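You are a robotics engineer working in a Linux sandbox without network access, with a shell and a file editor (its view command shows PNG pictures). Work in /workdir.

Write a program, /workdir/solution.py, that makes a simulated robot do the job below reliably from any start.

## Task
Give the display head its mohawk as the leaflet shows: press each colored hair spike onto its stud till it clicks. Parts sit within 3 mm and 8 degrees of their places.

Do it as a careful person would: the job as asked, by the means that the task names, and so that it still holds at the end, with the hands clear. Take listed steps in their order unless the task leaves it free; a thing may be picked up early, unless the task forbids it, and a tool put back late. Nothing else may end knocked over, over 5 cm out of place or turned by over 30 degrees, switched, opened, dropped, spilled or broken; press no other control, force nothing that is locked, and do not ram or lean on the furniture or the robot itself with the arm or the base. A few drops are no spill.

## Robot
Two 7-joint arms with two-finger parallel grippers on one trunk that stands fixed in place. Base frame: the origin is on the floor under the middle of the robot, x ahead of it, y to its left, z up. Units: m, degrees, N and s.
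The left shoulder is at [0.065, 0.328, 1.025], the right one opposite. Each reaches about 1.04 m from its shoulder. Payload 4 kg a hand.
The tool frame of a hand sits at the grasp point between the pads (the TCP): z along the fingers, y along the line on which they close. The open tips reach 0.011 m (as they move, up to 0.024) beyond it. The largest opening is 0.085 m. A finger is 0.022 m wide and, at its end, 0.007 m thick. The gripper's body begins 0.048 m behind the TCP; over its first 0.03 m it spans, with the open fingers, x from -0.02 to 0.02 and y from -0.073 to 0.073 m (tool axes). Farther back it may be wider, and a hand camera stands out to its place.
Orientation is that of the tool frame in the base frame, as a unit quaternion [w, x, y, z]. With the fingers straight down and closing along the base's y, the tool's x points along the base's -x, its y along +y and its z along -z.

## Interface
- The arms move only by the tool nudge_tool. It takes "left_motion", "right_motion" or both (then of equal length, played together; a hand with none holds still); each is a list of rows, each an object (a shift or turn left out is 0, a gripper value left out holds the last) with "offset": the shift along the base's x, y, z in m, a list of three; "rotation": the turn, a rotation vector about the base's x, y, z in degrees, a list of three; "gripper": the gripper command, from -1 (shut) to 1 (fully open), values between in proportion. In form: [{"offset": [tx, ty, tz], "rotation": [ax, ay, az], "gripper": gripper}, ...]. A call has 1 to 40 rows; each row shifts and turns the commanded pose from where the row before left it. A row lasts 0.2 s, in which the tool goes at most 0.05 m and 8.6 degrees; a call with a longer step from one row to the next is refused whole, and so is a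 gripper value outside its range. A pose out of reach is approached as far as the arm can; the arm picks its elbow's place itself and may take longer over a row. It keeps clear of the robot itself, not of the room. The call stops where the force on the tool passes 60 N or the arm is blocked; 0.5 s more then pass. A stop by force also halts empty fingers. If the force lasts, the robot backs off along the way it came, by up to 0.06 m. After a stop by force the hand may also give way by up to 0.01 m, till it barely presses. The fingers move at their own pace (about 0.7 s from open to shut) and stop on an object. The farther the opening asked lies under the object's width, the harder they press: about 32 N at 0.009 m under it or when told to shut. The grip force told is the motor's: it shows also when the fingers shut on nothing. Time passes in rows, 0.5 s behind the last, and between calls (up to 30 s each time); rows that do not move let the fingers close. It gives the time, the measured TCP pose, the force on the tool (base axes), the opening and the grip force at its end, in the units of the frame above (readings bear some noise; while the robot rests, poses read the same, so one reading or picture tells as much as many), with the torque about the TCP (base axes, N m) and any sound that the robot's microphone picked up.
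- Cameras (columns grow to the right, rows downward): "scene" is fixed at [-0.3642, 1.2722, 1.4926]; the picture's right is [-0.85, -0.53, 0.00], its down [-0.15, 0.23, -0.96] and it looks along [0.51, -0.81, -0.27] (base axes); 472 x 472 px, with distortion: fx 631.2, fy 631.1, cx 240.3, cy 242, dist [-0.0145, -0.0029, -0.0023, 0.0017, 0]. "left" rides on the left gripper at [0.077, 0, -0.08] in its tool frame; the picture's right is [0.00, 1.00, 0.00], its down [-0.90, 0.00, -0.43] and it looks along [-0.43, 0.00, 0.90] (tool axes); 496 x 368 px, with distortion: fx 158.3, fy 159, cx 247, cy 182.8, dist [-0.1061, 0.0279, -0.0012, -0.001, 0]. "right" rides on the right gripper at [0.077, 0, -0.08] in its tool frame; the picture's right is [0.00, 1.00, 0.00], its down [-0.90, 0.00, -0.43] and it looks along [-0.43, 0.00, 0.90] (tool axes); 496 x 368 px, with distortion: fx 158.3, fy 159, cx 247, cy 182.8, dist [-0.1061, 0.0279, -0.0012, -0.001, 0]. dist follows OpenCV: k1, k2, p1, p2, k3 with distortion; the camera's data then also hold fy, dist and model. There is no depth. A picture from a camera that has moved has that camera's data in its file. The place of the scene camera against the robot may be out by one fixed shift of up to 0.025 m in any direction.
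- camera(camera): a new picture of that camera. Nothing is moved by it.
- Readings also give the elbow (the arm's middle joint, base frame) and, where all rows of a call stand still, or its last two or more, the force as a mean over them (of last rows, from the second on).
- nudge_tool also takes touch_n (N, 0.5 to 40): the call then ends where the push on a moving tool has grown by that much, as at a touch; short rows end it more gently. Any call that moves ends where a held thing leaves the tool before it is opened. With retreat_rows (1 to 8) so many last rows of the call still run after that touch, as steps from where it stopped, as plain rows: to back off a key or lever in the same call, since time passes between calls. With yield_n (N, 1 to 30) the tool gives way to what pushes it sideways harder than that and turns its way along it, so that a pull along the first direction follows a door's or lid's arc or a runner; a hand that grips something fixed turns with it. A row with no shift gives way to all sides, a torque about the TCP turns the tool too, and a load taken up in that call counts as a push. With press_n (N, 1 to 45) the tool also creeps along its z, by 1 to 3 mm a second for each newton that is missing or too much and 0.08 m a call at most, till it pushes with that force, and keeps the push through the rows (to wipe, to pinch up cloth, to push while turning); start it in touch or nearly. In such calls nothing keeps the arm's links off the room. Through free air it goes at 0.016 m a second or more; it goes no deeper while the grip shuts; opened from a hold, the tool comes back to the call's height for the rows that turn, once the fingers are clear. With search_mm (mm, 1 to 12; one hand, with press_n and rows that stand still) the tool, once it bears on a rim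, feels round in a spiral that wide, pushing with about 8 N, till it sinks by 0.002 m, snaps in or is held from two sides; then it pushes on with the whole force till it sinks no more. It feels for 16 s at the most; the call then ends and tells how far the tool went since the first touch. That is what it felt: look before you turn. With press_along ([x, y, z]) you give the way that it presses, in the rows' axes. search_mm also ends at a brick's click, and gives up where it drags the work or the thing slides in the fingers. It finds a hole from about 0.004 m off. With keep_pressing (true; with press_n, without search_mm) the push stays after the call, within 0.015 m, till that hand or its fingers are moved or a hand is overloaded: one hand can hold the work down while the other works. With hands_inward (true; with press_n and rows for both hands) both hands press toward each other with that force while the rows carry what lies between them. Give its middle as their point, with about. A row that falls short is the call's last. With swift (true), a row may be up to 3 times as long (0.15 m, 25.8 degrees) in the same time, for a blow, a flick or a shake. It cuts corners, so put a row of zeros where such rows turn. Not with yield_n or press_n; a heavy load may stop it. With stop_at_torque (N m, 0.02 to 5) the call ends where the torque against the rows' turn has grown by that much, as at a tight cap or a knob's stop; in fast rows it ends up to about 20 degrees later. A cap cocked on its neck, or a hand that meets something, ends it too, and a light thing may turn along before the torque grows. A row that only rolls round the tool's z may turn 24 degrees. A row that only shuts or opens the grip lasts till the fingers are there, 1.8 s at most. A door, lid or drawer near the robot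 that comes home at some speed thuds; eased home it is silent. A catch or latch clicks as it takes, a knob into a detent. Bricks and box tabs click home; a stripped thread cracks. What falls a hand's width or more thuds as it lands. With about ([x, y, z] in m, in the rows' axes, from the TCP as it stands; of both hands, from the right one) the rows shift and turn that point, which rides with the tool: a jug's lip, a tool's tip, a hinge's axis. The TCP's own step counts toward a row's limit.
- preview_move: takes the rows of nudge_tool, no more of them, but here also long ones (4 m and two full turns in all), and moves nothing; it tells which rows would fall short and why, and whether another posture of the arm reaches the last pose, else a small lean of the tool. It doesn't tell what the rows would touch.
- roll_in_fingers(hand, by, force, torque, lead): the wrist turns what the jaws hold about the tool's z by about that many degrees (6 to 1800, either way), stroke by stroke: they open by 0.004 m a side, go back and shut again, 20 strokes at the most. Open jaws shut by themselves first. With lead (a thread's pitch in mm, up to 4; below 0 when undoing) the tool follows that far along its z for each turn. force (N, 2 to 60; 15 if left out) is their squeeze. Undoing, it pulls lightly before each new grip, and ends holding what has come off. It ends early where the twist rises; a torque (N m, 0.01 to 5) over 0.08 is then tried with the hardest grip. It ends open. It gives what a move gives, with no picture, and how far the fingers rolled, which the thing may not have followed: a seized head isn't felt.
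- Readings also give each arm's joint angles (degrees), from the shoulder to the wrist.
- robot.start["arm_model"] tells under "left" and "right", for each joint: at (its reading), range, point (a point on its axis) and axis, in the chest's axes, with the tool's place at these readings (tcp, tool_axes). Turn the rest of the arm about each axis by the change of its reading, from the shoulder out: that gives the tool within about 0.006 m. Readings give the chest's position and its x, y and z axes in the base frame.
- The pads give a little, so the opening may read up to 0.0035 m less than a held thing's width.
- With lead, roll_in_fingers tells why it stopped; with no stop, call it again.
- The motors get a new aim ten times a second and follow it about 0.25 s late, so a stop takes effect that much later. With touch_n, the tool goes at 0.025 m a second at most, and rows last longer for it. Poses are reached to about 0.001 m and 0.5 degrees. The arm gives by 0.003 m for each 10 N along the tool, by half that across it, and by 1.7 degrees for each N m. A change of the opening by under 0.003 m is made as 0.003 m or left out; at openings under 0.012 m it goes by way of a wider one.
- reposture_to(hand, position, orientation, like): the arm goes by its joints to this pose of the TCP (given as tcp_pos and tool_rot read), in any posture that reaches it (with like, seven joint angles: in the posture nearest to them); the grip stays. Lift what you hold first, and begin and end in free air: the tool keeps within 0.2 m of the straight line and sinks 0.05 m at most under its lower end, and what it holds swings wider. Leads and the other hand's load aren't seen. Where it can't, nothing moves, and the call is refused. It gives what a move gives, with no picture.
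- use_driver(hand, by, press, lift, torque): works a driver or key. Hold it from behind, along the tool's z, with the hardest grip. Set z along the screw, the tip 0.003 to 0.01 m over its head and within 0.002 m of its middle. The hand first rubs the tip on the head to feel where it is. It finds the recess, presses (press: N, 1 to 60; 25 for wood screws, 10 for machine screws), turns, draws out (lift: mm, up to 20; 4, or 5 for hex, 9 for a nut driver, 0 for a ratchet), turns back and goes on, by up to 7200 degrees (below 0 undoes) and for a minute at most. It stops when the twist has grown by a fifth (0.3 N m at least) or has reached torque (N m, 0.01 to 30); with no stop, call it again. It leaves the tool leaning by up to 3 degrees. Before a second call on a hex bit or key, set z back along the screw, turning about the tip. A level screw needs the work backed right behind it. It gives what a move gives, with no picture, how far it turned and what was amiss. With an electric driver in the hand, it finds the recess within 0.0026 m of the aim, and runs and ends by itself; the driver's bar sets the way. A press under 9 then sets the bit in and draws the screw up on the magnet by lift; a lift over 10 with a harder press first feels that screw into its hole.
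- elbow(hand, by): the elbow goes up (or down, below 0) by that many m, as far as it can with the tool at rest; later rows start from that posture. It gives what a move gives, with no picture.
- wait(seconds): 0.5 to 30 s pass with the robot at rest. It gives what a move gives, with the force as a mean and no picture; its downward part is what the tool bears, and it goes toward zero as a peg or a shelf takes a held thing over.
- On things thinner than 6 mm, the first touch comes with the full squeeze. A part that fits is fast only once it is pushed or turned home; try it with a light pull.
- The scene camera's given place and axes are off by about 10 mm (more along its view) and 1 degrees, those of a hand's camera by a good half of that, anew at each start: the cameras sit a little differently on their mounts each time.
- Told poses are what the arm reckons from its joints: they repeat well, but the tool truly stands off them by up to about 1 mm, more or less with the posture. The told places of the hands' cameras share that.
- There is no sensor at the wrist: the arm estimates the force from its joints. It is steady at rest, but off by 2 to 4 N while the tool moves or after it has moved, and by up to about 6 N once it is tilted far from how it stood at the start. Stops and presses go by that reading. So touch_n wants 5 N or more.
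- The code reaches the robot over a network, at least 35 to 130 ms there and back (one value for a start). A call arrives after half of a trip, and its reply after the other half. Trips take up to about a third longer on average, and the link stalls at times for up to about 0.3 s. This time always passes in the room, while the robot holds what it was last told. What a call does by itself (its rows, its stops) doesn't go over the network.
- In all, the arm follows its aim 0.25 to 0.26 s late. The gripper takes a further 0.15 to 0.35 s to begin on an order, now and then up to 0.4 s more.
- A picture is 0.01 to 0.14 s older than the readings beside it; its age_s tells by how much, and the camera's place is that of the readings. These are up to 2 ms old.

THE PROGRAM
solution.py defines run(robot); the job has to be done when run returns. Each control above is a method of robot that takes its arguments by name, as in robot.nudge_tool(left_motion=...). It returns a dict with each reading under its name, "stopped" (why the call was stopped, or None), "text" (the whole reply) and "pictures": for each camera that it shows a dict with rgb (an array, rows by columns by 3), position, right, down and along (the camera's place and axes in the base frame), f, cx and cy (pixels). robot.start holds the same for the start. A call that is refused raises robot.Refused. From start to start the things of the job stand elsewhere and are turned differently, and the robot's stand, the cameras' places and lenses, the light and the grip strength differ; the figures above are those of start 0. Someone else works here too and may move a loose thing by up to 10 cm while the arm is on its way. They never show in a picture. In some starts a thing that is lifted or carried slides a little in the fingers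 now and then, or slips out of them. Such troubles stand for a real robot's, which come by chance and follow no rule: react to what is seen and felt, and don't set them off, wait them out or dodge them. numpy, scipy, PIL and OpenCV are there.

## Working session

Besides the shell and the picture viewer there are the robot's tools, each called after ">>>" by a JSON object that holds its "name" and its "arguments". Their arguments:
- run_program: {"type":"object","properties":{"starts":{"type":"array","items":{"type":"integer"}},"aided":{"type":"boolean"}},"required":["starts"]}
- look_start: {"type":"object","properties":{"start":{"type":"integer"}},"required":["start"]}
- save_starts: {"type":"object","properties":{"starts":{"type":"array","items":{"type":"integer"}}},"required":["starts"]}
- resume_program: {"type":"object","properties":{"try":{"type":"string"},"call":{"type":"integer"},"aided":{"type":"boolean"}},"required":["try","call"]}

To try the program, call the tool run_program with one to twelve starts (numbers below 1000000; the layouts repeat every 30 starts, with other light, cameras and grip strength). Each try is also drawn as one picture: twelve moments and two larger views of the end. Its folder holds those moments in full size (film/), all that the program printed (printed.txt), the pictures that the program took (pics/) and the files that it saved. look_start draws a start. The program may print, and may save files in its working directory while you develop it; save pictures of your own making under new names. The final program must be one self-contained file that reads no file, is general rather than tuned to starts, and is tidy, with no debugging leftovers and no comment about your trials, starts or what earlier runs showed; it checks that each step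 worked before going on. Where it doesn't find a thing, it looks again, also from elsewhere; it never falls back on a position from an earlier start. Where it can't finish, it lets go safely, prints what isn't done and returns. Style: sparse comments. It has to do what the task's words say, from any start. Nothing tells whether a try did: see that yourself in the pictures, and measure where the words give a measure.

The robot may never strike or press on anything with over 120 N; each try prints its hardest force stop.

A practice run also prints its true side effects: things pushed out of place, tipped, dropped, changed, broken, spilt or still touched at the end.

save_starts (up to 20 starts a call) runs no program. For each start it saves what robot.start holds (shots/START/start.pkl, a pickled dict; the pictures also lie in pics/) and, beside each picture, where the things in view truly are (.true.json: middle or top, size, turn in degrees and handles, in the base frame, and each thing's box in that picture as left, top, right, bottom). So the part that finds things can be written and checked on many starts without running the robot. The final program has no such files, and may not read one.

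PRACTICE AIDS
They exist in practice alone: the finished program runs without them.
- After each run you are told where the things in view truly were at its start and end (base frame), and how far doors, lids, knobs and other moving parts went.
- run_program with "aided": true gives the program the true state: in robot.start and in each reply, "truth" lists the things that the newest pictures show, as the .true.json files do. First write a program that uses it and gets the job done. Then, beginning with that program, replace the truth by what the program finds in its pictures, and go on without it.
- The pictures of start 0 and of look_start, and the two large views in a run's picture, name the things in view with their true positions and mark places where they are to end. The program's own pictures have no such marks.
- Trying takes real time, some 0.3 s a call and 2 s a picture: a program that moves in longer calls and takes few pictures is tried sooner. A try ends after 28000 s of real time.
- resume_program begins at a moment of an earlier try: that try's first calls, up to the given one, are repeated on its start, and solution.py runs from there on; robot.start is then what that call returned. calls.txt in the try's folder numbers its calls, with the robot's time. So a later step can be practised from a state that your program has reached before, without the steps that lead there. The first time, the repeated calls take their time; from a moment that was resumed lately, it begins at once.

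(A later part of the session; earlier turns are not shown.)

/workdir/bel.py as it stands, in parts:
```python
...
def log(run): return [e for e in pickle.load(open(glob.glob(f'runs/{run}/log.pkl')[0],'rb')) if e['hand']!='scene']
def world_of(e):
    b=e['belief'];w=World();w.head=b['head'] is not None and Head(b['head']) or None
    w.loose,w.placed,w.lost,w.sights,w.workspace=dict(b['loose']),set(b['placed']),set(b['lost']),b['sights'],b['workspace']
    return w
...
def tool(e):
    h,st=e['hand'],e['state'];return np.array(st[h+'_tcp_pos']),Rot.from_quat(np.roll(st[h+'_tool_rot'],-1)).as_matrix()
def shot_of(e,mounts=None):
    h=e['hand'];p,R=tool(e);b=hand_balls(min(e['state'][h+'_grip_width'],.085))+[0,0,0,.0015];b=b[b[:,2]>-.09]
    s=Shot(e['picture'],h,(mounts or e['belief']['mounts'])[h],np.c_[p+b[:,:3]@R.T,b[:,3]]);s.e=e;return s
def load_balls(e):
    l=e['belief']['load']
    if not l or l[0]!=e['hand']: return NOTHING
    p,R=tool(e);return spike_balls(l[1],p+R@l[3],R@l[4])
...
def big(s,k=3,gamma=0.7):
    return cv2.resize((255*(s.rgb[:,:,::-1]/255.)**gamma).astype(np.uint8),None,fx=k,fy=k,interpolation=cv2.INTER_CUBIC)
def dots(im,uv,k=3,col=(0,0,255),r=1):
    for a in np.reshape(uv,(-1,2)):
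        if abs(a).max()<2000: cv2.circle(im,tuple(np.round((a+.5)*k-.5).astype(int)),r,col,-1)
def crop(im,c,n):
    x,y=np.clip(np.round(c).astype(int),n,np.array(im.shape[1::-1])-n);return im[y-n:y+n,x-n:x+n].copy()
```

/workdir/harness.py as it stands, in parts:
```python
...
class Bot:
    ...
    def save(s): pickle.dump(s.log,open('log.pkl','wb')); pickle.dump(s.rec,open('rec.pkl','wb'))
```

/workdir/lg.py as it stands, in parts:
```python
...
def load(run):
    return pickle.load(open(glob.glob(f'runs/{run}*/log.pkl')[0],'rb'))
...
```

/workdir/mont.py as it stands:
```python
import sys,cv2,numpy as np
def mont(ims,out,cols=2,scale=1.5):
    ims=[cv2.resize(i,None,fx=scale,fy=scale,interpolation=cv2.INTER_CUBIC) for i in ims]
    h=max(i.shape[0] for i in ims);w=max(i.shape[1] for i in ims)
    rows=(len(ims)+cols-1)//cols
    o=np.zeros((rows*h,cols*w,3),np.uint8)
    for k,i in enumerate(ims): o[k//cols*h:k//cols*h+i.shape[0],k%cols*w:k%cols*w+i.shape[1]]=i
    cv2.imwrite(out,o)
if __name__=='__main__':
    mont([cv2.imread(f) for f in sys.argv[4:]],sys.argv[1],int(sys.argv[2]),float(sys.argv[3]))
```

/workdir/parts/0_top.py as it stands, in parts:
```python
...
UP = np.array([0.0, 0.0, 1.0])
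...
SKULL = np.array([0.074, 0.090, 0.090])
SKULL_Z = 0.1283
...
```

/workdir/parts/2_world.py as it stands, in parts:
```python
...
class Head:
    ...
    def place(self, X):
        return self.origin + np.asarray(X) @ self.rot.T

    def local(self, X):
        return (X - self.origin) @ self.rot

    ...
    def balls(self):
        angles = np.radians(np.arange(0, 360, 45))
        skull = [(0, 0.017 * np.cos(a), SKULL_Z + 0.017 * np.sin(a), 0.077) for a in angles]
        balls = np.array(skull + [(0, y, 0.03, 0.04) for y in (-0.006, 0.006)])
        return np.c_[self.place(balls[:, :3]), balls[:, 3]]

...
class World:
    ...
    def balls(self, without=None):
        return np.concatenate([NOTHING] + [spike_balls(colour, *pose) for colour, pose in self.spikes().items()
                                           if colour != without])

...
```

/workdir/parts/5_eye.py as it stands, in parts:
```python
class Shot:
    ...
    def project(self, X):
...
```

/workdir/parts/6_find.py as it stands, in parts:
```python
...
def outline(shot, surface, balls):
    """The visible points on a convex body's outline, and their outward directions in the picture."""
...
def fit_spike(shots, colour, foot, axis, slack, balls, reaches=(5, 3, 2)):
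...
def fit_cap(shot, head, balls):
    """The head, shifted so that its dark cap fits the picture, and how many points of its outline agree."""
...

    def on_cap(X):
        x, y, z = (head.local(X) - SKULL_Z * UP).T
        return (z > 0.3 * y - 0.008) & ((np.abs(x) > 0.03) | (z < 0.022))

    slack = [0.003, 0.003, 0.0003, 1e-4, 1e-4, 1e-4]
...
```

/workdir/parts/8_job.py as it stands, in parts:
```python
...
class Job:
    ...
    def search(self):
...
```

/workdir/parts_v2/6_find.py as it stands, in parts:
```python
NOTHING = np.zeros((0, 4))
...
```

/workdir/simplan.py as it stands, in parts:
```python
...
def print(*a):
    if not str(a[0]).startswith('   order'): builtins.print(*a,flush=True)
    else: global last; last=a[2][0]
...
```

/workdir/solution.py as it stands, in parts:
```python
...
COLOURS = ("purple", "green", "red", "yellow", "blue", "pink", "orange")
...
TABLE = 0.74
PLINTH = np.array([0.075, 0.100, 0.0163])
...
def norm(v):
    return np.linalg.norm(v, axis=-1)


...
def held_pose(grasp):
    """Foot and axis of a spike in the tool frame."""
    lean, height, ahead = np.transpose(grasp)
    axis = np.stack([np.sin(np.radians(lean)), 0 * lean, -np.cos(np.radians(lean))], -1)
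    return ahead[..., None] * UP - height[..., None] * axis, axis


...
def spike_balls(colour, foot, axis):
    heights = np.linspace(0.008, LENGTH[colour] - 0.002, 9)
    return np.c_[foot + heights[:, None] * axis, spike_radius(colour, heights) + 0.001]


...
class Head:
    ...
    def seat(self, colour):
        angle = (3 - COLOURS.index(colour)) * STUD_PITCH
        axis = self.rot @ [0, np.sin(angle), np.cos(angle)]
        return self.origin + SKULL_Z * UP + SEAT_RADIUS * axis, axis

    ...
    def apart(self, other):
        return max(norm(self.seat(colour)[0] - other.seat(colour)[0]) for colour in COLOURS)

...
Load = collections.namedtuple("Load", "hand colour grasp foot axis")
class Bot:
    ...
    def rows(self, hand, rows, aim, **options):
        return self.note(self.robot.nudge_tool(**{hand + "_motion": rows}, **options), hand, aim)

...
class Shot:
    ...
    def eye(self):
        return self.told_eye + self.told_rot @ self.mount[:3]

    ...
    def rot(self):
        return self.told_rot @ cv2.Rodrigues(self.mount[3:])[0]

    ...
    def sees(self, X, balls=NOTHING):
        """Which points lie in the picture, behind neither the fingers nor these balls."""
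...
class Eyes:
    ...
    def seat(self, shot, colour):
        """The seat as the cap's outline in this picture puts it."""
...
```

```bash
cd /workdir; cat > summ.py <<'E'
import sys,glob,re,numpy as np
for f in sorted(glob.glob(f'runs/{sys.argv[1]}*/debug.txt')):
    txt=open(f).read();print('==',f.split('/')[1],re.findall(r'calibrated \w+ (\d+)',txt)[:2],txt.strip().split('\n')[-2:])
    for b in re.split(r'\n(?=[\d.]+ (?:mount|fetch|set_down|drag|nudge))',txt):
        h=b.split('\n')[0]
        odd=[l.strip()[:150] for l in b.split('\n') if re.search('Setback|MOVED|REFUSED|stopped(?! in row 3 \(\w+ hand\): (it sank|it clicked))|CRASH|no view',l)]
        if ' mount ' in h and len(sys.argv)>2:
            g=lambda p:[' '.join(x.split()) for x in re.findall(p,b)]
            print('  ',' '.join(h.split()[2:6]),'| cap',g(r'cap (.*)'),'| down',g(r'down pos (\[.*?\])'),'S'*('search pos' in b),'| end',g(r'relaxed pos (\[.*?\])'),g(r'press pos .* F \[.* (\S+)\s*\]')[-1:])
        if odd: print('     ',h[:40],odd[:6])
E
python summ.py 016 v | cut -c1-260
```

```text
== 016_start19 ['1792', '1798'] ['Not done: orange', 'time 2918.5']
         T MOVED display head [13. 87.  0.] 0  ['T MOVED display head [13. 87.  0.] 0 69.0 survey']
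   purple left [35. 38. | cap ['[-0.1 -0.1 0. ] 0.83 48', '[-0.3 0.2 0. ] 0.78 63'] | down ['[-0.4 -0.4 1.2]']  | end ['[-0.5 -0.1 -0.4]'] ['18.5']
   green left [45. 46. | cap ['[ 2.8 -12. 0. ] 0.52 60'] | down []  | end [] []
      349.6 mount green left [45. 46. 12.] [-0 ['Setback: the head is not quite where expected']
   green left [45. 46. | cap ['[ 3.6 -6.6 -0. ] 0.63 63', '[-0.4 0.2 0. ] 0.96 67'] | down ['[ 0.1 -0. 1. ]']  | end ['[-0.3 -0.1 -0.2]'] ['23.8']
   red right [45. 30. | cap [] | down []  | end [] []
      442.9 mount red right [45. 30. 12.] [-0. ['Setback: not where expected: orange']
   red right [45. 30. | cap ['[-1.2 0.4 -0. ] 0.97 70', '[ 0. 0.6 -0. ] 0.94 86'] | down ['[-1.1 0.6 12.2]'] S | end ['[ 1.4 -1.8 2.6]'] ['22.2']
   yellow left [45. 46. | cap ['[ 0.1 -0.1 0. ] 0.98 82', '[ 0.1 -0.1 0. ] 1.0 92'] | down ['[0. 0.1 0.7]']  | end ['[ 0.4 -0.3 -0.6]'] ['21.1']
   blue right [35. 30. | cap ['[-0.5 0.2 -0. ] 0.9 93', '[-0.1 -0. -0. ] 0.93 122'] | down ['[ 0.3 -0.4 1.4]']  | end ['[ 0.3 -0.5 0.2]'] ['22.7']
   pink right [35. 30. | cap ['[-0.8 0.3 -0. ] 0.95 93', '[-0.3 0.6 -0. ] 0.98 122'] | down ['[ 0.6 -0.4 1.5]']  | end ['[ 0.9 -0.5 0.3]'] ['15.9']
      755.2 mount pink right [35. 30. 12.] [-0 ['Setback: no way to take orange', 'Setback: no way to take orange', 'Setback: no way to take orange', 'no view right (-35, 50, 0.33, -60)', 'Setback: no way to take orange', 'Setback: no way to take orange']
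== 016_start2 ['1656', '1448'] ['Done.', 'time 752.3']
   red right [45. 30. | cap ['[-0.4 0.1 0. ] 0.59 86', '[ 0.1 -0. -0. ] 0.87 105'] | down ['[ 1.1 -0.4 1.5]']  | end ['[1.5 0. 0. ]'] ['20.8']
   purple left [35. 46. | cap ['[-0.4 -0.3 -0. ] 0.62 47', '[-0.3 -3.1 -0. ] 0.66 38'] | down ['[0.8 0.1 5.6]'] S | end ['[ 5. -2.2 7.7]'] ['20.']
   green left [25. 46. | cap ['[-1. -0.3 -0. ] 0.47 49', '[-0.3 -0.7 -0. ] 0.95 58'] | down ['[0.8 0.2 0.4]']  | end ['[ 1.6 0.1 -1. ]'] ['16.5']
   orange left [45. 30. | cap ['[-2.6 -3.6 -0.1] 0.63 82', '[-2.8 -4.2 -0. ] 0.8 61'] | down ['[ 0.3 0.2 -1.1]']  | end ['[ 0.7 0.1 -2.4]'] ['23.']
   pink left [45. 30. | cap ['[-2.8 -2.9 -0. ] 0.55 104', '[-1.8 -2.4 -0. ] 0.59 90'] | down ['[ 0.8 0.4 -0.6]']  | end ['[ 1.3 0.2 -1.9]'] ['22.8']
   blue left [35. 30. | cap ['[-2.4 -1.8 -0. ] 0.66 101', '[-1.6 -3.6 -0. ] 0.69 108'] | down ['[0.6 0.2 0.5]']  | end ['[ 0.9 -0.4 -0.6]'] ['16.5']
   yellow left [55. 46. | cap ['[-1.1 -2.2 -0. ] 0.89 35', '[-0. -0.8 0. ] 0.62 16'] | down ['[ 0.9 -0.8 0.6]']  | end ['[ 1.2 -0.2 -0.5]'] ['23.9']
== 016_start26 ['2074', '1601'] ['Done.', 'time 829.0']
   purple right [45. 30. | cap ['[-0.1 -0.8 0. ] 0.94 71', '[-0.6 -0.9 0.1] 0.83 48'] | down ['[-0.2 -0.9 1.5]']  | end ['[ 0.1 -0.7 0.1]'] ['12.4']
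   green left [45. 46. | cap ['[-0.4 -0.5 -0. ] 1.0 62', '[-0.6 -0.1 0. ] 1.0 65'] | down ['[ 0.4 -0.2 0.8]']  | end ['[-0.3 -0.4 -0.3]'] ['19.8']
   red right [45. 30. | cap ['[-0.2 -0.7 0. ] 0.91 74', '[-0.3 -0.2 0. ] 0.92 73'] | down ['[-0.2 0.3 1.3]']  | end ['[-0.2 0.4 -0. ]'] ['14.3']
   orange right [45. 30. | cap ['[-1.1 -0.6 0. ] 0.98 82', '[-1.3 -0.1 0. ] 0.9 81'] | down ['[-0.2 0.1 0.4]']  | end ['[-0.8 -0.4 -0.9]'] ['25.8']
   pink right [45. 30. | cap ['[-0.6 -0.2 0. ] 0.67 107', '[-1.1 -0.1 0. ] 0.7 105'] | down ['[-0.1 -0.4 6.8]'] S | end ['[-0.7 0.2 0. ]'] []
   yellow left [65. 46. | cap ['[ 8.7 8.1 -0. ] 0.67 39'] | down []  | end [] []
      673.1 mount yellow left [65. 46. 12.] [- ['Setback: the head is not quite where expected']
   yellow left [65. 46. | cap ['[7. 7.2 0. ] 0.72 36', '[-0.3 0.1 -0. ] 1.0 11'] | down ['[ 0.2 -0.5 1. ]']  | end ['[ 0.4 -0.5 -0.4]'] ['29.8']
   blue right [25. 46. | cap ['[-0.4 0.1 0. ] 0.92 83', '[-0.6 -0.1 0. ] 1.0 117'] | down ['[ 0.2 -0.4 1.3]']  | end ['[ 0.2 -0.7 0.3]'] ['19.2']
== 016_start28 ['1763', '1662'] ['Done.', 'time 829.6']
   red right [35. 30. | cap ['[ 0.4 -0.2 0. ] 1.0 66', '[-0.1 -0.3 0. ] 1.0 86'] | down ['[-0.1 0.4 1.2]']  | end ['[-0. 0.4 -0.2]'] ['27.6']
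   purple right [35. 46. | cap ['[ 0.7 -1. 0. ] 0.95 43', '[-0.2 -1. 0. ] 1.0 55'] | down ['[-1.2 -0.5 4.6]'] S | end ['[ 3.4 -3.9 5.4]'] ['26.4']
   green left [25. 38. | cap ['[-0.6 -0.6 0. ] 0.92 88', '[-1.2 0.4 0. ] 1.0 121'] | down ['[-0.1 0.7 1.8]']  | end ['[-0.4 1. 0.6]'] ['17.3']
   yellow right [35. 30. | cap ['[ 0.4 -0.1 0. ] 0.79 87', '[0.7 0.6 0. ] 1.0 103'] | down ['[0.6 0. 0.9]']  | end ['[ 0.4 0.2 -0.5]'] ['23.4']
   blue right [45. 30. | cap ['[0.5 1.1 0. ] 0.86 73', '[0.3 1.4 0. ] 0.91 89'] | down ['[ 0.4 -0.2 0.5]']  | end ['[ 0.6 0.2 -0.9]'] ['18.8']
      605.7 mount blue right [45. 30. 12.] [-0 ['REFUSED [-19.  23.   1.  98. 105. -72. -60.] [  2.  32.   2.  97.  54. -71. -28.]']
   orange right [35. 30. | cap ['[-1.3 1.2 0. ] 0.92 75', '[-1.4 1.6 0.1] 0.99 82'] | down ['[0. 0.3 2.4]']  | end ['[-0.5 0.3 1.2]'] ['24.5']
   pink right [25. 38. | cap ['[ 1.4 -0.2 0. ] 0.92 87', '[1.5 0.6 0. ] 0.99 115'] | down ['[-0. 0.4 0.1]']  | end ['[-0.3 0.4 -1.1]'] ['22.7']
== 016_start7 ['1757', '1783'] ['Done.', 'time 795.5']
   red right [45. 38. | cap ['[-0.2 -0.2 0. ] 0.89 79', '[-0. -0. -0.] 0.93 96'] | down ['[ 0.8 -0.5 1.5]']  | end ['[ 1.1 -0.5 0.3]'] ['16.6']
   purple right [55. 38. | cap ['[-0.3 1. -0. ] 0.5 58', '[-0.2 0.6 -0. ] 0.75 48'] | down ['[ 0.7 -0.6 -0.6]']  | end ['[ 0.9 -0.6 -1.8]'] ['12.6']
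   green left [25. 38. | cap ['[-0.2 -0. 0. ] 0.86 87', '[-0.5 -0.1 0. ] 0.99 119'] | down ['[-0.3 0.8 0.6]']  | end ['[-0.5 0.6 -0.5]'] ['18.3']
   orange left [55. 30. | cap ['[-0.4 0. 0. ] 0.79 94', '[-0.7 -0.1 0. ] 0.84 77'] | down ['[-0.4 -0.1 1.2]']  | end ['[-0.3 -0.5 0.4]'] ['17.2']
   pink left [45. 30. | cap ['[-0.3 0.2 0. ] 0.61 114', '[-0.8 0.5 0. ] 0.75 110'] | down ['[-0. 0.1 0.9]']  | end ['[-0.3 -0.5 -0.4]'] ['27.6']
   blue left [35. 30. | cap ['[ 2.2 -6.8 0. ] 0.34 110'] | down []  | end [] []
      644.1 mount blue left [35. 30. 12.] [-0. ['Setback: the head is not quite where expected']
   blue left [35. 30. | cap ['[-0.4 -0. 0. ] 0.74 98', '[-0.5 -0.2 0. ] 0.81 131'] | down ['[-0.7 -0. 0.8]']  | end ['[-0.6 -0.5 -0.4]'] ['14.2']
   yellow left [25. 46. | cap ['[-0.3 -0.1 0. ] 0.86 96', '[-0.3 -0. 0. ] 0.93 132'] | down ['[-0.5 0.2 1.1]']  | end ['[-0.5 0.4 -0.1]'] ['14.5']
== 016_start9 ['2097', '2173'] ['Done.', 'time 799.8']
   red right [45. 30. | cap ['[-0.9 -1.2 0. ] 0.91 87', '[-1.5 -1.1 0. ] 0.92 90'] | down ['[ 0.6 -0.1 1. ]']  | end ['[ 0.5 0.1 -0.3]'] ['21.6']
   purple right [55. 30. | cap ['[-0.7 -0.7 0. ] 0.57 53', '[-1.7 -1. 0.1] 0.71 48'] | down ['[-0.5 0.2 0.9]']  | end ['[-0.4 0.3 -0.3]'] ['21.4']
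   green left [25. 46. | cap ['[ 0.1 -0.7 0. ] 0.85 79', '[-0.4 -0.3 0. ] 0.99 109'] | down ['[-0.2 0.1 1.2]']  | end ['[-0.7 0.6 0.3]'] ['21.4']
   orange left [45. 30. | cap ['[-0.3 -0.1 0. ] 0.75 75', '[-0.9 0.2 0. ] 0.92 76'] | down ['[-0.7 0.4 1.3]']  | end ['[-0.6 0. -0.1]'] ['21.']
   pink right [45. 46. | cap ['[-1. 0.9 0. ] 0.56 103', '[-1.4 0.8 0. ] 0.57 107'] | down ['[-0.1 -0.1 1. ]']  | end ['[-0.2 -0.2 -0.1]'] ['26.3']
   blue left [35. 30. | cap ['[-0.6 0.1 0. ] 0.6 104', '[-0.7 0. 0. ] 0.77 115'] | down ['[0.8 0.6 8.7]'] S | end ['[-0. 1.3 0.9]'] []
   yellow left [55. 46. | cap ['[-0.3 -0.3 0. ] 0.81 47', '[ 0.3 -0.1 0. ] 0.69 36'] | down ['[-0.2 -0.7 0.7]']  | end ['[ 0.3 -0.3 -0.6]'] ['23.5']
      742.2 mount yellow left [55. 46. 12.] [- ['REFUSED [-30.  23. -25. 131.  49. -54.  -6.] [ -3.  34. -26. 139.   1. -87.  15.]']/workdir/summ.py:6: SyntaxWarning: invalid escape sequence '\('
  odd=[l.strip()[:150] for l in b.split('\n') if re.search('Setback|MOVED|REFUSED|stopped(?! in row 3 \(\w+ hand\): (it sank|it clicked))|CRASH|no view',l)]
```

```bash
cd /workdir; for s in 2 28; do awk '/fetch purple/,/relaxed/' runs/016_start$s/debug.txt | cut -c1-250; done; awk '/fetch pink/,/relaxed/' runs/016_start26/debug.txt | cut -c1-250;  awk '/fetch blue/,/relaxed/' runs/016_start9/debug.txt | cut -c1-250
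```

```text
300.3 fetch purple left [35. 46. 12.] [-0.9 -0.3 -0. ] 0.04 [ 41.  64.   0.  34.  35.  74. -83.]
   refine [-0.3 -0.7 -0. ] 1.0 29 1.0
   refine [-0.3 -0.5 -0. ] 1.0 67 1.0
   refine [-0.3 -0.6 -0. ] 0.98 118 1.0
   T in hand [-0.2  0.3 -0.4] tilt 0 0.2
   in hand [-1.3  1.   0.7] [ 0. -0.  0.] 0.86 0.0207
322.5 mount purple left [35. 46. 12.] [-0.3 -0.6  0.7] 0.028 [  1.  19.   0.  97. -18.  49. -80.]
   T in hand [-1.6  0.6  5.8] tilt 55 50.9
   in hand [0.8 2.8 2.7] [-0.  0. -0.] 0.93 0.0187
   cap [-0.4 -0.3 -0. ] 0.62 47
   T in hand [-1.9  0.9  6.3] tilt 54 50.7
   in hand [1.1 1.9 1.8] [0. 0. 0.] 0.96 0.0184
   cap [-0.3 -3.1 -0. ] 0.66 38
      down pos [0.8 0.1 5.6] F [-4.1 -0.7 13.9] 18.4
       355.3 nudge_tool ['the left tool went since the first touch: [0.0026, 0.0015, 0.0039]']
      search pos [ 4.  -2.6  8.6] F [-0.8 -1.8  7.1] 17.7
      press pos [ 3.9 -2.9  8.5] F [-6.9  4.3 11.9] 17.7
      press pos [ 4.  -3.1  8.3] F [-5.6  2.8 16.7] 17.7
       358.8 nudge_tool ['heard: snap']
      press pos [ 3.8 -2.3  7.5] F [-3.7  2.4 20. ] 17.7
      relaxed pos [ 5.  -2.2  7.7] F [-5.1  4.8  7.1] 17.7
311.4 fetch purple right [35. 46. 12.] [-0.8 -0.6 -0. ] 0.04 [ 17.  37.  42. 104. -77.  49. 102.]
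   refine [-0.8  0.4 -0. ] 1.0 30 1.0
   refine [-0.9  0.1 -0. ] 1.0 69 1.0
   refine [-0.9  0.1 -0. ] 0.84 122 1.0
   T in hand [ 0.9 -0.8  1.1] tilt 1 0.3
   in hand [-0.8 -0.1 -0.4] [ 0. -0.  0.] 0.47 0.0207
346.9 mount purple right [35. 46. 12.] [-0.8 -0.4  0.5] 0.028 [58. 53. 30. 47. 13. 84.  4.]
   T in hand [ 0.4 -1.1  1.8] tilt 53 51.1
   in hand [-0.2  0.6  0.3] [ 0.1 -0.2  0.1] 0.96 0.0199
   cap [ 0.7 -1.   0. ] 0.95 43
   T in hand [ 0.4 -0.7  2.2] tilt 53 51.1
   in hand [ 0.5  0.5 -0. ] [ 0.2 -0.1  0.1] 0.97 0.0199
   cap [-0.2 -1.   0. ] 1.0 55
      down pos [-1.2 -0.5  4.6] F [ 2.  -0.9  9.6] 19.9
       382.8 nudge_tool ['the right tool went since the first touch: [0.0052, -0.0014, 0.0044]']
      search pos [ 4.1 -4.3  7. ] F [ 0.2 -0.6  7.5] 19.3
      press pos [ 3.8 -5.9  6.8] F [-3.5  6.1 10. ] 19.3
      press pos [ 3.3 -4.3  6.6] F [-1.6  3.4 15.8] 19.3
      press pos [ 2.9 -4.1  6.4] F [ 0.2  2.5 20.1] 19.3
      press pos [ 2.4 -3.3  6.5] F [-0.3  3.  22.9] 19.3
       388.8 nudge_tool ['heard: snap']
      press pos [ 2.6 -3.   5.2] F [-0.1  0.5 26.4] 19.3
      relaxed pos [ 3.4 -3.9  5.4] F [-2.3  5.5  6.9] 19.3
545.4 fetch pink right [45. 30. 12.] [-0.2 -1.   0. ] 0.04 [-22.  41.   0.  98. -55.  59. 130.]
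   refine [-0.3  0.1 -0. ] 1.0 35 1.0
   refine [-0.3  0.2 -0. ] 1.0 83 0.99
   refine [-0.2  0.4  0. ] 1.0 155 1.0
   T in hand [-0.9 -0.1  0.7] tilt 0 0.2
   in hand [0.9 0.2 0.2] [0. 1. 0.] 0.94 0.0228
583.3 mount pink right [45. 30. 12.] [-0.3  0.8  0.5] 0.028 [  22.   24.    0.   84.   17.   66. -112.]
   T in hand [-0.3  0.1 -0.1] tilt 34 34.0
   in hand [ 0.6  0.2 -0.3] [-0.3  0.3 -0.3] 0.96 0.0228
   cap [-0.6 -0.2  0. ] 0.67 107
   T in hand [0.3 0.  1. ] tilt 34 34.2
   in hand [ 0.7  0.8 -0.3] [-0.6  0.3 -0.6] 0.95 0.0228
   cap [-1.1 -0.1  0. ] 0.7 105
      down pos [-0.1 -0.4  6.8] F [-4.4  0.1 16.8] 22.8
       611.0 nudge_tool ['the right tool went since the first touch: [0.0, 0.004, -0.0054]', 'heard: snap', 'stopped in row 3 (right hand): it sank and bears again, or is held from two sides; the commanded pose is now the measured one']
      search pos [-0.7  0.2  0. ] F [-1.  -0.3  9.3] 22.8
      relaxed pos [-0.7  0.2  0. ] F [0.5 0.2 0.7] 22.8
636.3 fetch blue left [35. 30. 12.] [-0.2  1.   0. ] 0.04 [-12.  33.   0. 105. -49.  49. 118.]
   refine [ 2.1 -0.1 -0. ] 1.0 32 1.0
   refine [ 2.3 -0.1 -0. ] 0.99 76 1.0
   refine [ 2.1 -0.   0. ] 0.97 141 1.0
   T in hand [-0.2  0.5  0.7] tilt 1 0.5
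   in hand [-1.8  0.6 -0.1] [ 0.3 -2.   0.2] 0.93 0.0224
670.6 mount blue left [35. 30. 12.] [-0.3  0.9  0.3] 0.028 [25. 31. -0. 69. -7. 61. 39.]
   T in hand [-0.8  0.6  1.5] tilt 17 17.0
   in hand [-2.1 -1.1 -1.6] [ 1.3 -3.3  0.9] 0.88 0.0224
   cap [-0.6  0.1  0. ] 0.6 104
   T in hand [-0.4  0.7  0.9] tilt 14 13.5
   in hand [-1.4  1.5 -0.2] [-1.2 -1.8 -0.9] 0.92 0.0224
   cap [-0.7  0.   0. ] 0.77 115
      down pos [0.8 0.6 8.7] F [-1.5  2.1 12.4] 22.4
       690.0 nudge_tool ['the left tool went since the first touch: [-0.0014, 0.0028, -0.0072]', 'heard: snap', 'stopped in row 3 (left hand): it sank and bears again, or is held from two sides; the commanded pose is now the measured one']
      search pos [-0.   1.3  0.9] F [0.1 0.9 8. ] 22.4
      relaxed pos [-0.   1.3  0.9] F [-0.1 -0.   0.4] 22.4
```

```bash
cd /workdir; cat > t18.py <<'E'
from bel import *
ims=[]
def cap_pts(s,head,balls):
    around, up = np.meshgrid(np.radians(np.arange(0, 360, 3)), np.radians(np.arange(-87, 88, 3)))
    surface = SKULL * np.stack([np.cos(up) * np.cos(around), np.cos(up) * np.sin(around), np.sin(up)], -1).reshape(-1, 3)
    X,n=outline(s,head.place(surface+SKULL_Z*UP),balls);x,y,z=(head.local(X)-SKULL_Z*UP).T
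    return X[(z > 0.3 * y - 0.008) & ((np.abs(x) > 0.03) | (z < 0.022))]
for run,tag,k in(('016_start19','mount green',0),('016_start26','mount yellow',0),('016_start7','mount blue',0),('016_start2','mount orange',0),('016_start2','mount pink',0),('016_start19','mount red',0)):
    e=[e for e in log(run) if e['tag']==tag][k];s=shot_of(e);w=world_of(e);B=np.r_[w.balls(),load_balls(e)]
    h,share,n=fit_cap(s,w.head,B);im=big(s,3,.6);dots(im,s.project(cap_pts(s,w.head,B)),3,(0,255,0));dots(im,s.project(cap_pts(s,h,B)),3,(0,0,255))
    if 'red' in tag: f,a=w.loose['orange'];dots(im,s.project(f+np.linspace(0,.07,8)[:,None]*a),3,(255,255,0),2)
    ims.append(crop(im,s.project(w.head.place(SKULL_Z*UP))*3,300))
mont(ims,'tmp/a.png',3,1)
E
python t18.py; grep -h "in hand" runs/016_start*/debug.txt | grep -v "T in" | awk '{print $NF}' | tr '\n' ' '
```

```text
0.0224 0.0224 0.0224 0.0212 0.0212 0.0212 0.0212 0.0224 0.022 0.022 0.0216 0.0216 0.0216 0.022 0.022 0.022 0.0227 0.0227 0.0227 0.0224 0.0221 0.0221 0.0207 0.0187 0.0184 0.0211 0.0211 0.0211 0.0224 0.0224 0.0224 0.0228 0.0228 0.0228 0.0221 0.0221 0.0221 0.0218 0.0211 0.0211 0.0223 0.0223 0.0223 0.0216 0.0216 0.0216 0.0221 0.0221 0.0221 0.0223 0.0223 0.0223 0.0228 0.0228 0.0228 0.0212 0.0212 0.0212 0.0212 0.0207 0.0207 0.0207 0.0224 0.0224 0.0224 0.0207 0.0199 0.0199 0.0224 0.0224 0.0224 0.0227 0.0227 0.0227 0.0227 0.0227 0.0227 0.0224 0.0221 0.0221 0.0224 0.0224 0.0224 0.0225 0.022 0.022 0.022 0.022 0.022 0.022 0.022 0.022 0.0225 0.0225 0.0225 0.0227 0.0227 0.0227 0.0225 0.0225 0.0225 0.0225 0.0213 0.0213 0.0213 0.0224 0.0224 0.0224 0.0224 0.0224 0.0219 0.0213 0.0213 0.0213 0.0227 0.0227 0.0227 0.0213 0.0213 0.0213 0.0224 0.0224 0.0224 0.0219 0.0216 0.0216 
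```

View /workdir/tmp/a.png

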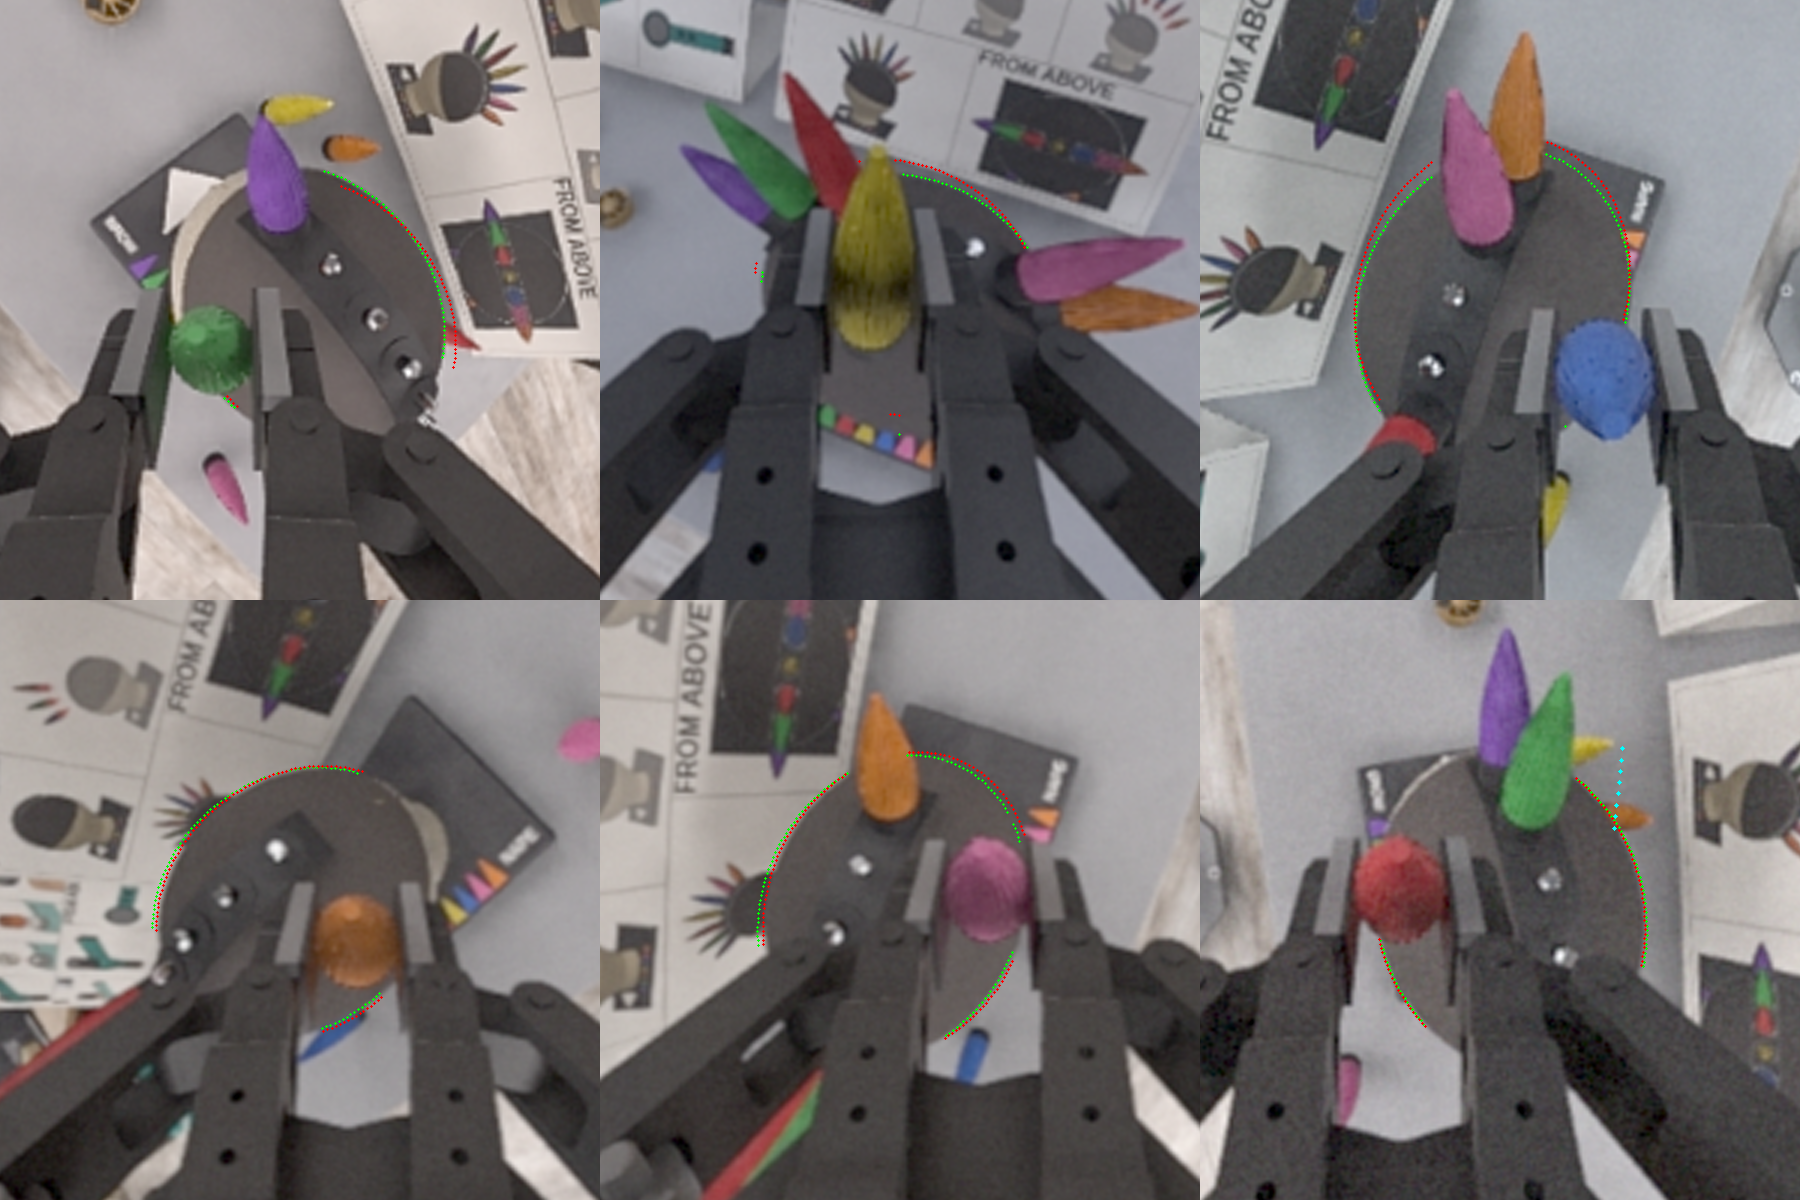

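```bash
cd /workdir; python - <<'E'
def sub(f,a,b):
    s=open(f).read(); assert s.count(a)==1,(f,a); open(f,'w').write(s.replace(a,b))
sub('parts/6_find.py','''    def on_cap(X):
        x, y, z = (head.local(X) - SKULL_Z * UP).T
        return (z > 0.3 * y - 0.008) & ((np.abs(x) > 0.03) | (z < 0.022))
''','''    strip = np.array([[*(foot - 0.004 * axis), 0.019] for foot, axis in map(head.seat, COLOURS)])

    def on_cap(X):
        """Outline points of the cap itself, with neither the studs' strip, a spike nor the plinth behind them."""
        _, y, z = (head.local(X) - SKULL_Z * UP).T
        behind = shot.eye + (X - shot.eye) * (shot.eye[2] - TABLE) / np.maximum(shot.eye[2] - X[:, 2:], 0.01)
        on_plinth = (np.abs(head.local(behind)[:, :2]) < PLINTH[:2] + 0.015).all(1)
        return (z > 0.3 * y - 0.008) & ~on_plinth & shot.sees(behind, np.r_[balls + [0, 0, 0, 0.003], strip])
''')
E
cat > t19.py <<'E'
from bel import *
import re
old={};exec(open('runs/016_start2/solution.py').read().split('import pickle, time')[0],old)
D=[]
for run in sorted(glob.glob('runs/016_*')):
    run=run[5:];L=log(run);txt=open(f'runs/{run}/debug.txt').read()
    for c in COLOURS:
        E=[e for e in L if e['tag']=='mount '+c][-2:]
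        m=re.search(r'mount %s .*?relaxed pos \[(.*?)\]'%c,txt,re.S)
        if not m: continue
        end=np.array(m[1].split(),float)/1000;w=world_of(E[0]);s=shot_of(E[0]);w=world_of(E[1]);ld=Load(*E[1]['belief']['load']);p0,R0=tool(E[0])
        h,share,n=old['fit_cap'](s,w.head,np.r_[w.balls(),spike_balls(c,p0+R0@ld.foot,R0@ld.axis)])
        foot,axis=(h if share>.45 and n>30 and Head.apart(h,w.head)<.005 else w.head).seat(c);R=tool(E[1])[1]
        B=np.array([w.head.rot[:,0],np.cross(axis,w.head.rot[:,0]),axis]);D.append((run,c,E,foot-R@ld.foot+end@B,R,B))
pickle.dump(D,open('tmp/D.pkl','wb'));print(len(D))
E
python t19.py
cat > t20.py <<'E'
from bel import *
D=pickle.load(open('tmp/D.pkl','rb'));rows=[]
for run,c,E,pt,R,B in D:
    r=[];info=[]
    for e in E:
        s=shot_of(e);w=world_of(e);f0,a0=held_pose(e['belief']['load'][2]);p0,R0=tool(e)
        h,share,n=fit_cap(s,w.head,np.r_[w.balls(),load_balls(e)])
        f,a,sh,n2=fit_spike([s],c,p0+R0@f0,R0@a0,[.003]*3+[1e-4]*3,NOTHING)
        sl=(f-p0)@R0-f0;sl-=a0*(sl@a0)
        key=B@(w.head.seat(c)[0]-R@f0-pt);cap=B@(h.origin-w.head.origin);ih=-B@R@sl
        r.append([key[:2]*1000,cap[:2]*1000,ih[:2]*1000,[share,n],[sh,n2]])
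    rows.append(r);r=np.array(r)
    print(run[4:],'%6s'%c,r[0,0].round(1),*['| cap %s %.2f %3d ih %s %.2f => %s'%(x[1].round(1),*x[3],x[2].round(1),x[4,0],x[:3].sum(0).round(1)) for x in r])
A=np.array(rows);np.save('tmp/A.npy',A)
f=lambda x:(np.sqrt((x**2).sum(1).mean()).round(2),np.sort(norm(x))[-4:].round(1))
for k in(0,1): print(k,f(A[:,k,0]),f(A[:,k,0]+A[:,k,2]),f(A[:,k,0]+A[:,k,1]),f(A[:,k,:3].sum(1)))
E
python t20.py
```

```text
41
start19 purple [1.2 0.4] | cap [-0.2 -0.1] 0.85  53 ih [-1.   0.1] 0.79 => [-0.   0.5] | cap [-0.3 -0. ] 0.86  49 ih [-0.7  0. ] 0.88 => [0.2 0.4]
start19  green [0.7 0.2] | cap [ 3.5 -4.9] 0.70  60 ih [-0.3  0.1] 0.68 => [ 4.  -4.7] | cap [-0.4  0. ] 0.98  66 ih [-0.4  0.1] 0.76 => [-0.1  0.3]
start19    red [1.  0.3] | cap [-1.2  0.4] 1.00  53 ih [-0.4 -0.2] 0.87 => [-0.7  0.6] | cap [0.1 0.4] 1.00  68 ih [-0.7 -0.2] 0.94 => [0.4 0.4]
start19 yellow [0.  0.1] | cap [ 0.1 -0.1] 1.00  68 ih [-0.7  0.2] 1.00 => [-0.6  0.3] | cap [ 0.1 -0.2] 1.00  84 ih [-0.6  0.4] 1.00 => [-0.5  0.4]
start19   blue [0.5 0.5] | cap [-0.4  0.2] 0.98  65 ih [-0.4 -0.6] 1.00 => [-0.4  0.1] | cap [-0.   0.2] 1.00 111 ih [-0.6 -0.4] 1.00 => [-0.2  0.2]
start19   pink [ 0.2 -0.7] | cap [-0.7  0.4] 1.00  73 ih [-0.1  0.6] 0.95 => [-0.6  0.3] | cap [-0.3  0.6] 1.00 112 ih [-0.4  0.3] 1.00 => [-0.5  0.2]
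start2 purple [-1.2  3.5] | cap [-0.6  0. ] 0.58  43 ih [-3.2 -1.2] 0.96 => [-5.1  2.3] | cap [-0.3 -2. ] 0.66  38 ih [-2.4 -1.2] 0.96 => [-4.   0.3]
start2  green [0.4 0.6] | cap [-1.5 -0.1] 0.37  41 ih [-1.2 -0.5] 0.95 => [-2.4  0. ] | cap [-0.3 -0.5] 0.95  58 ih [-1.1 -0.1] 0.97 => [-1.  -0.1]
start2    red [0.5 0.5] | cap [-0.1  0.3] 0.57  67 ih [-1.4 -0.6] 1.00 => [-1.   0.2] | cap [ 0.  -0.1] 0.91  87 ih [-1.  -0.3] 1.00 => [-0.4  0. ]
start2 yellow [0.3 1.3] | cap [-1.1 -2.3] 0.94  36 ih [-0.6  0.8] 1.00 => [-1.4 -0.1] | cap [-0.4 -1.6] 0.83  12 ih [-0.7  0.6] 1.00 => [-0.8  0.3]
start2   blue [0.6 2.4] | cap [-2.4 -1.7] 0.93  58 ih [ 0.6 -0.3] 1.00 => [-1.2  0.4] | cap [-1.7 -2.5] 0.90  67 ih [ 0.2 -0. ] 1.00 => [-1. -0.]
start2   pink [0.7 1.6] | cap [-2.7 -2.1] 0.79  62 ih [1.1 0.6] 0.94 => [-0.9  0.1] | cap [-1.8 -1.4] 0.80  41 ih [1.  0.3] 0.92 => [-0.2  0.5]
start2 orange [1.1 2.1] | cap [-2.4 -2.3] 0.77  64 ih [ 0.9 -0. ] 1.00 => [-0.4 -0.3] | cap [-2.8 -2.6] 0.86  51 ih [0.8 0. ] 1.00 => [-0.9 -0.5]
start26 purple [ 0.9 -0.6] | cap [-0.1 -0.5] 0.93  60 ih [-0.4  1.2] 0.89 => [0.4 0.2] | cap [-0.6 -0.6] 0.83  48 ih [-0.   1.4] 0.96 => [0.3 0.2]
start26  green [ 1.1 -0. ] | cap [-0.4 -0.4] 1.00  56 ih [-0.5  0.7] 0.97 => [0.2 0.3] | cap [-0.6 -0.1] 1.00  65 ih [-0.4  0.5] 1.00 => [0.1 0.4]
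start26    red [0.9 0.6] | cap [ 0. -1.] 1.00  48 ih [-0.7 -0.4] 0.97 => [ 0.2 -0.8] | cap [-0.3 -0.4] 1.00  53 ih [-0.7 -0.2] 0.97 => [-0.1 -0. ]
start26 yellow [-0.3  0.4] | cap [2.7 0. ] 0.25  20 ih [-0.9  0.9] 1.00 => [1.6 1.4] | cap [-0.2  0. ] 1.00   8 ih [-0.5  0.8] 1.00 => [-1.   1.3]
start26   blue [0.9 0.7] | cap [-0.4  0. ] 1.00  59 ih [-0.7 -0.2] 0.98 => [-0.2  0.6] | cap [-0.6 -0. ] 1.00 122 ih [-0.8  0.3] 0.96 => [-0.6  1. ]
start26   pink [ 1.2 -0.4] | cap [-0.6 -0.1] 1.00  53 ih [-0.1  0.1] 1.00 => [ 0.5 -0.4] | cap [-1.   0.1] 1.00  53 ih [0.2 0.2] 0.93 => [ 0.3 -0. ]
start26 orange [1.1 0.3] | cap [-1.1 -0.3] 1.00  53 ih [0.6 0.4] 1.00 => [0.6 0.4] | cap [-1.3  0.1] 0.98  59 ih [0.5 0.2] 1.00 => [0.3 0.6]
start28 purple [-3.7  4.1] | cap [ 0.4 -0.6] 0.96  45 ih [-0.5  0.5] 0.96 => [-3.8  3.9] | cap [-0.2 -0.7] 1.00  55 ih [-0.8  0.2] 0.97 => [-4.6  3.6]
start28  green [ 0.7 -0.5] | cap [-0.5 -0.6] 0.92  64 ih [ 0.6 -0. ] 0.98 => [ 0.8 -1.1] | cap [-1.2  0.3] 1.00 125 ih [ 0.9 -0.7] 0.97 => [ 0.4 -0.9]
start28    red [ 0.3 -0.7] | cap [ 0.6 -0.2] 1.00  66 ih [-0.4 -0.5] 1.00 => [ 0.6 -1.4] | cap [-0.1 -0.4] 1.00  76 ih [-0.3 -0.4] 1.00 => [-0.1 -1.4]
start28 yellow [-0.3 -0.6] | cap [0.6 0.1] 0.97  59 ih [-0.4 -0.3] 0.96 => [-0.  -0.8] | cap [0.7 0.5] 1.00  92 ih [-0.9 -0.6] 1.00 => [-0.4 -0.7]
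start28   blue [-0.2 -0.6] | cap [0.5 1.2] 0.90  58 ih [-1.  -0.6] 0.87 => [-0.6  0.1] | cap [0.3 1.4] 1.00  85 ih [-1.  -0.6] 0.95 => [-0.9  0.2]
start28   pink [-0.9 -0.1] | cap [ 1.4 -0.1] 0.92  74 ih [-0.4 -0.2] 0.90 => [ 0.1 -0.4] | cap [1.5 0.6] 1.00 120 ih [ 0.1 -0.1] 0.77 => [0.7 0.3]
start28 orange [ 2.  -2.2] | cap [-1.3  0.7] 0.91  68 ih [-0.   1.3] 0.95 => [ 0.7 -0.2] | cap [-1.4  1.2] 0.99  81 ih [-0.1  1.1] 1.00 => [0.5 0.1]
start7 purple [-0.4 -0.2] | cap [-0.3  0.6] 0.48  56 ih [-0.2  0.1] 0.94 => [-0.9  0.6] | cap [-0.2  0.4] 0.75  48 ih [-0.1  0.1] 0.96 => [-0.6  0.3]
start7  green [ 0.5 -0.7] | cap [-0.3  0. ] 0.88  72 ih [0.5 0.1] 1.00 => [ 0.7 -0.6] | cap [-0.5 -0. ] 0.99 125 ih [ 0.8 -0.2] 0.98 => [ 0.7 -1. ]
start7    red [ 0.9 -0.2] | cap [-0.2 -0.2] 0.88  66 ih [-0.7  0.2] 0.96 => [ 0.  -0.3] | cap [ 0.  -0.2] 1.00  77 ih [-0.6  0.1] 1.00 => [ 0.3 -0.3]
start7 yellow [ 0.2 -0.7] | cap [  8.  -11.5] 0.45  58 ih [0.7 0.5] 1.00 => [  8.8 -11.7] | cap [-0.3  0.3] 1.00  89 ih [0.4 0.2] 0.88 => [ 0.3 -0.2]
start7   blue [0.1 0.6] | cap [-0.5  0. ] 1.00  65 ih [0.8 0.1] 1.00 => [0.5 0.7] | cap [-0.5 -0.1] 1.00  92 ih [0.5 0.1] 1.00 => [0.2 0.6]
start7   pink [0.2 0.7] | cap [-0.1  0.4] 0.87  68 ih [ 0.6 -0.2] 0.98 => [0.7 0.9] | cap [-0.8  0.6] 1.00  65 ih [ 1.  -0.5] 1.00 => [0.5 0.8]
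start7 orange [0.1 0.5] | cap [-0.3  0.1] 0.89  75 ih [ 0.8 -0. ] 1.00 => [0.5 0.5] | cap [-0.8 -0.1] 1.00  54 ih [0.6 0.1] 1.00 => [-0.1  0.5]
start9 purple [1.6 0.5] | cap [-0.7 -0.4] 0.55  51 ih [-0.6 -0.4] 1.00 => [ 0.4 -0.3] | cap [-1.  -0.8] 0.73  41 ih [-0.9 -0.5] 0.94 => [-0.3 -0.8]
start9  green [ 0.5 -0. ] | cap [ 0.1 -0.6] 0.85  67 ih [ 0.7 -0.1] 0.97 => [ 1.4 -0.7] | cap [-0.4 -0.2] 1.00 108 ih [ 0.9 -0.2] 0.97 => [ 1.1 -0.4]
start9    red [0.5 0.4] | cap [-0.2 -1.2] 0.93  69 ih [0.1 0.6] 0.98 => [ 0.4 -0.2] | cap [-1.5 -1.2] 1.00  64 ih [0.5 0.4] 1.00 => [-0.5 -0.4]
start9 yellow [0.9 0.5] | cap [-0.5 -0.1] 0.79  39 ih [-1.   0.6] 1.00 => [-0.6  0.9] | cap [ 0.2 -0. ] 0.78  27 ih [-1.2  0.3] 1.00 => [-0.   0.8]
start9   blue [0.8 1.5] | cap [-0.2  0.2] 0.68  56 ih [ 0.4 -0.5] 0.82 => [1.  1.2] | cap [-0.7  0.2] 1.00  74 ih [ 0.4 -0.1] 0.77 => [0.4 1.6]
start9   pink [ 1.  -0.8] | cap [-1.   0.6] 0.76  63 ih [0.  0.1] 1.00 => [-0. -0.] | cap [-0.8  1.4] 0.72  50 ih [-0.   0.4] 1.00 => [0.2 0.9]
start9 orange [ 0.5 -0.2] | cap [ 0.1 -0. ] 0.84  61 ih [0.3 0.4] 1.00 => [1.  0.2] | cap [-0.9  0.2] 0.95  64 ih [0.6 0.3] 1.00 => [0.3 0.3]
0 (np.float64(1.55), array([2.5, 3. , 3.7, 5.5])) (np.float64(1.8), array([2.8, 2.9, 5. , 6.2])) (np.float64(2.87), array([ 4. ,  4.7,  6.4, 14.6])) (np.float64(2.92), array([ 5.4,  5.6,  6.1, 14.6]))
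1 (np.float64(1.55), array([2.5, 3. , 3.7, 5.5])) (np.float64(1.76), array([2.5, 2.9, 4.3, 6.2])) (np.float64(1.22), array([1.7, 1.8, 2.1, 5.1])) (np.float64(1.36), array([1.6, 1.7, 4. , 5.9]))
```

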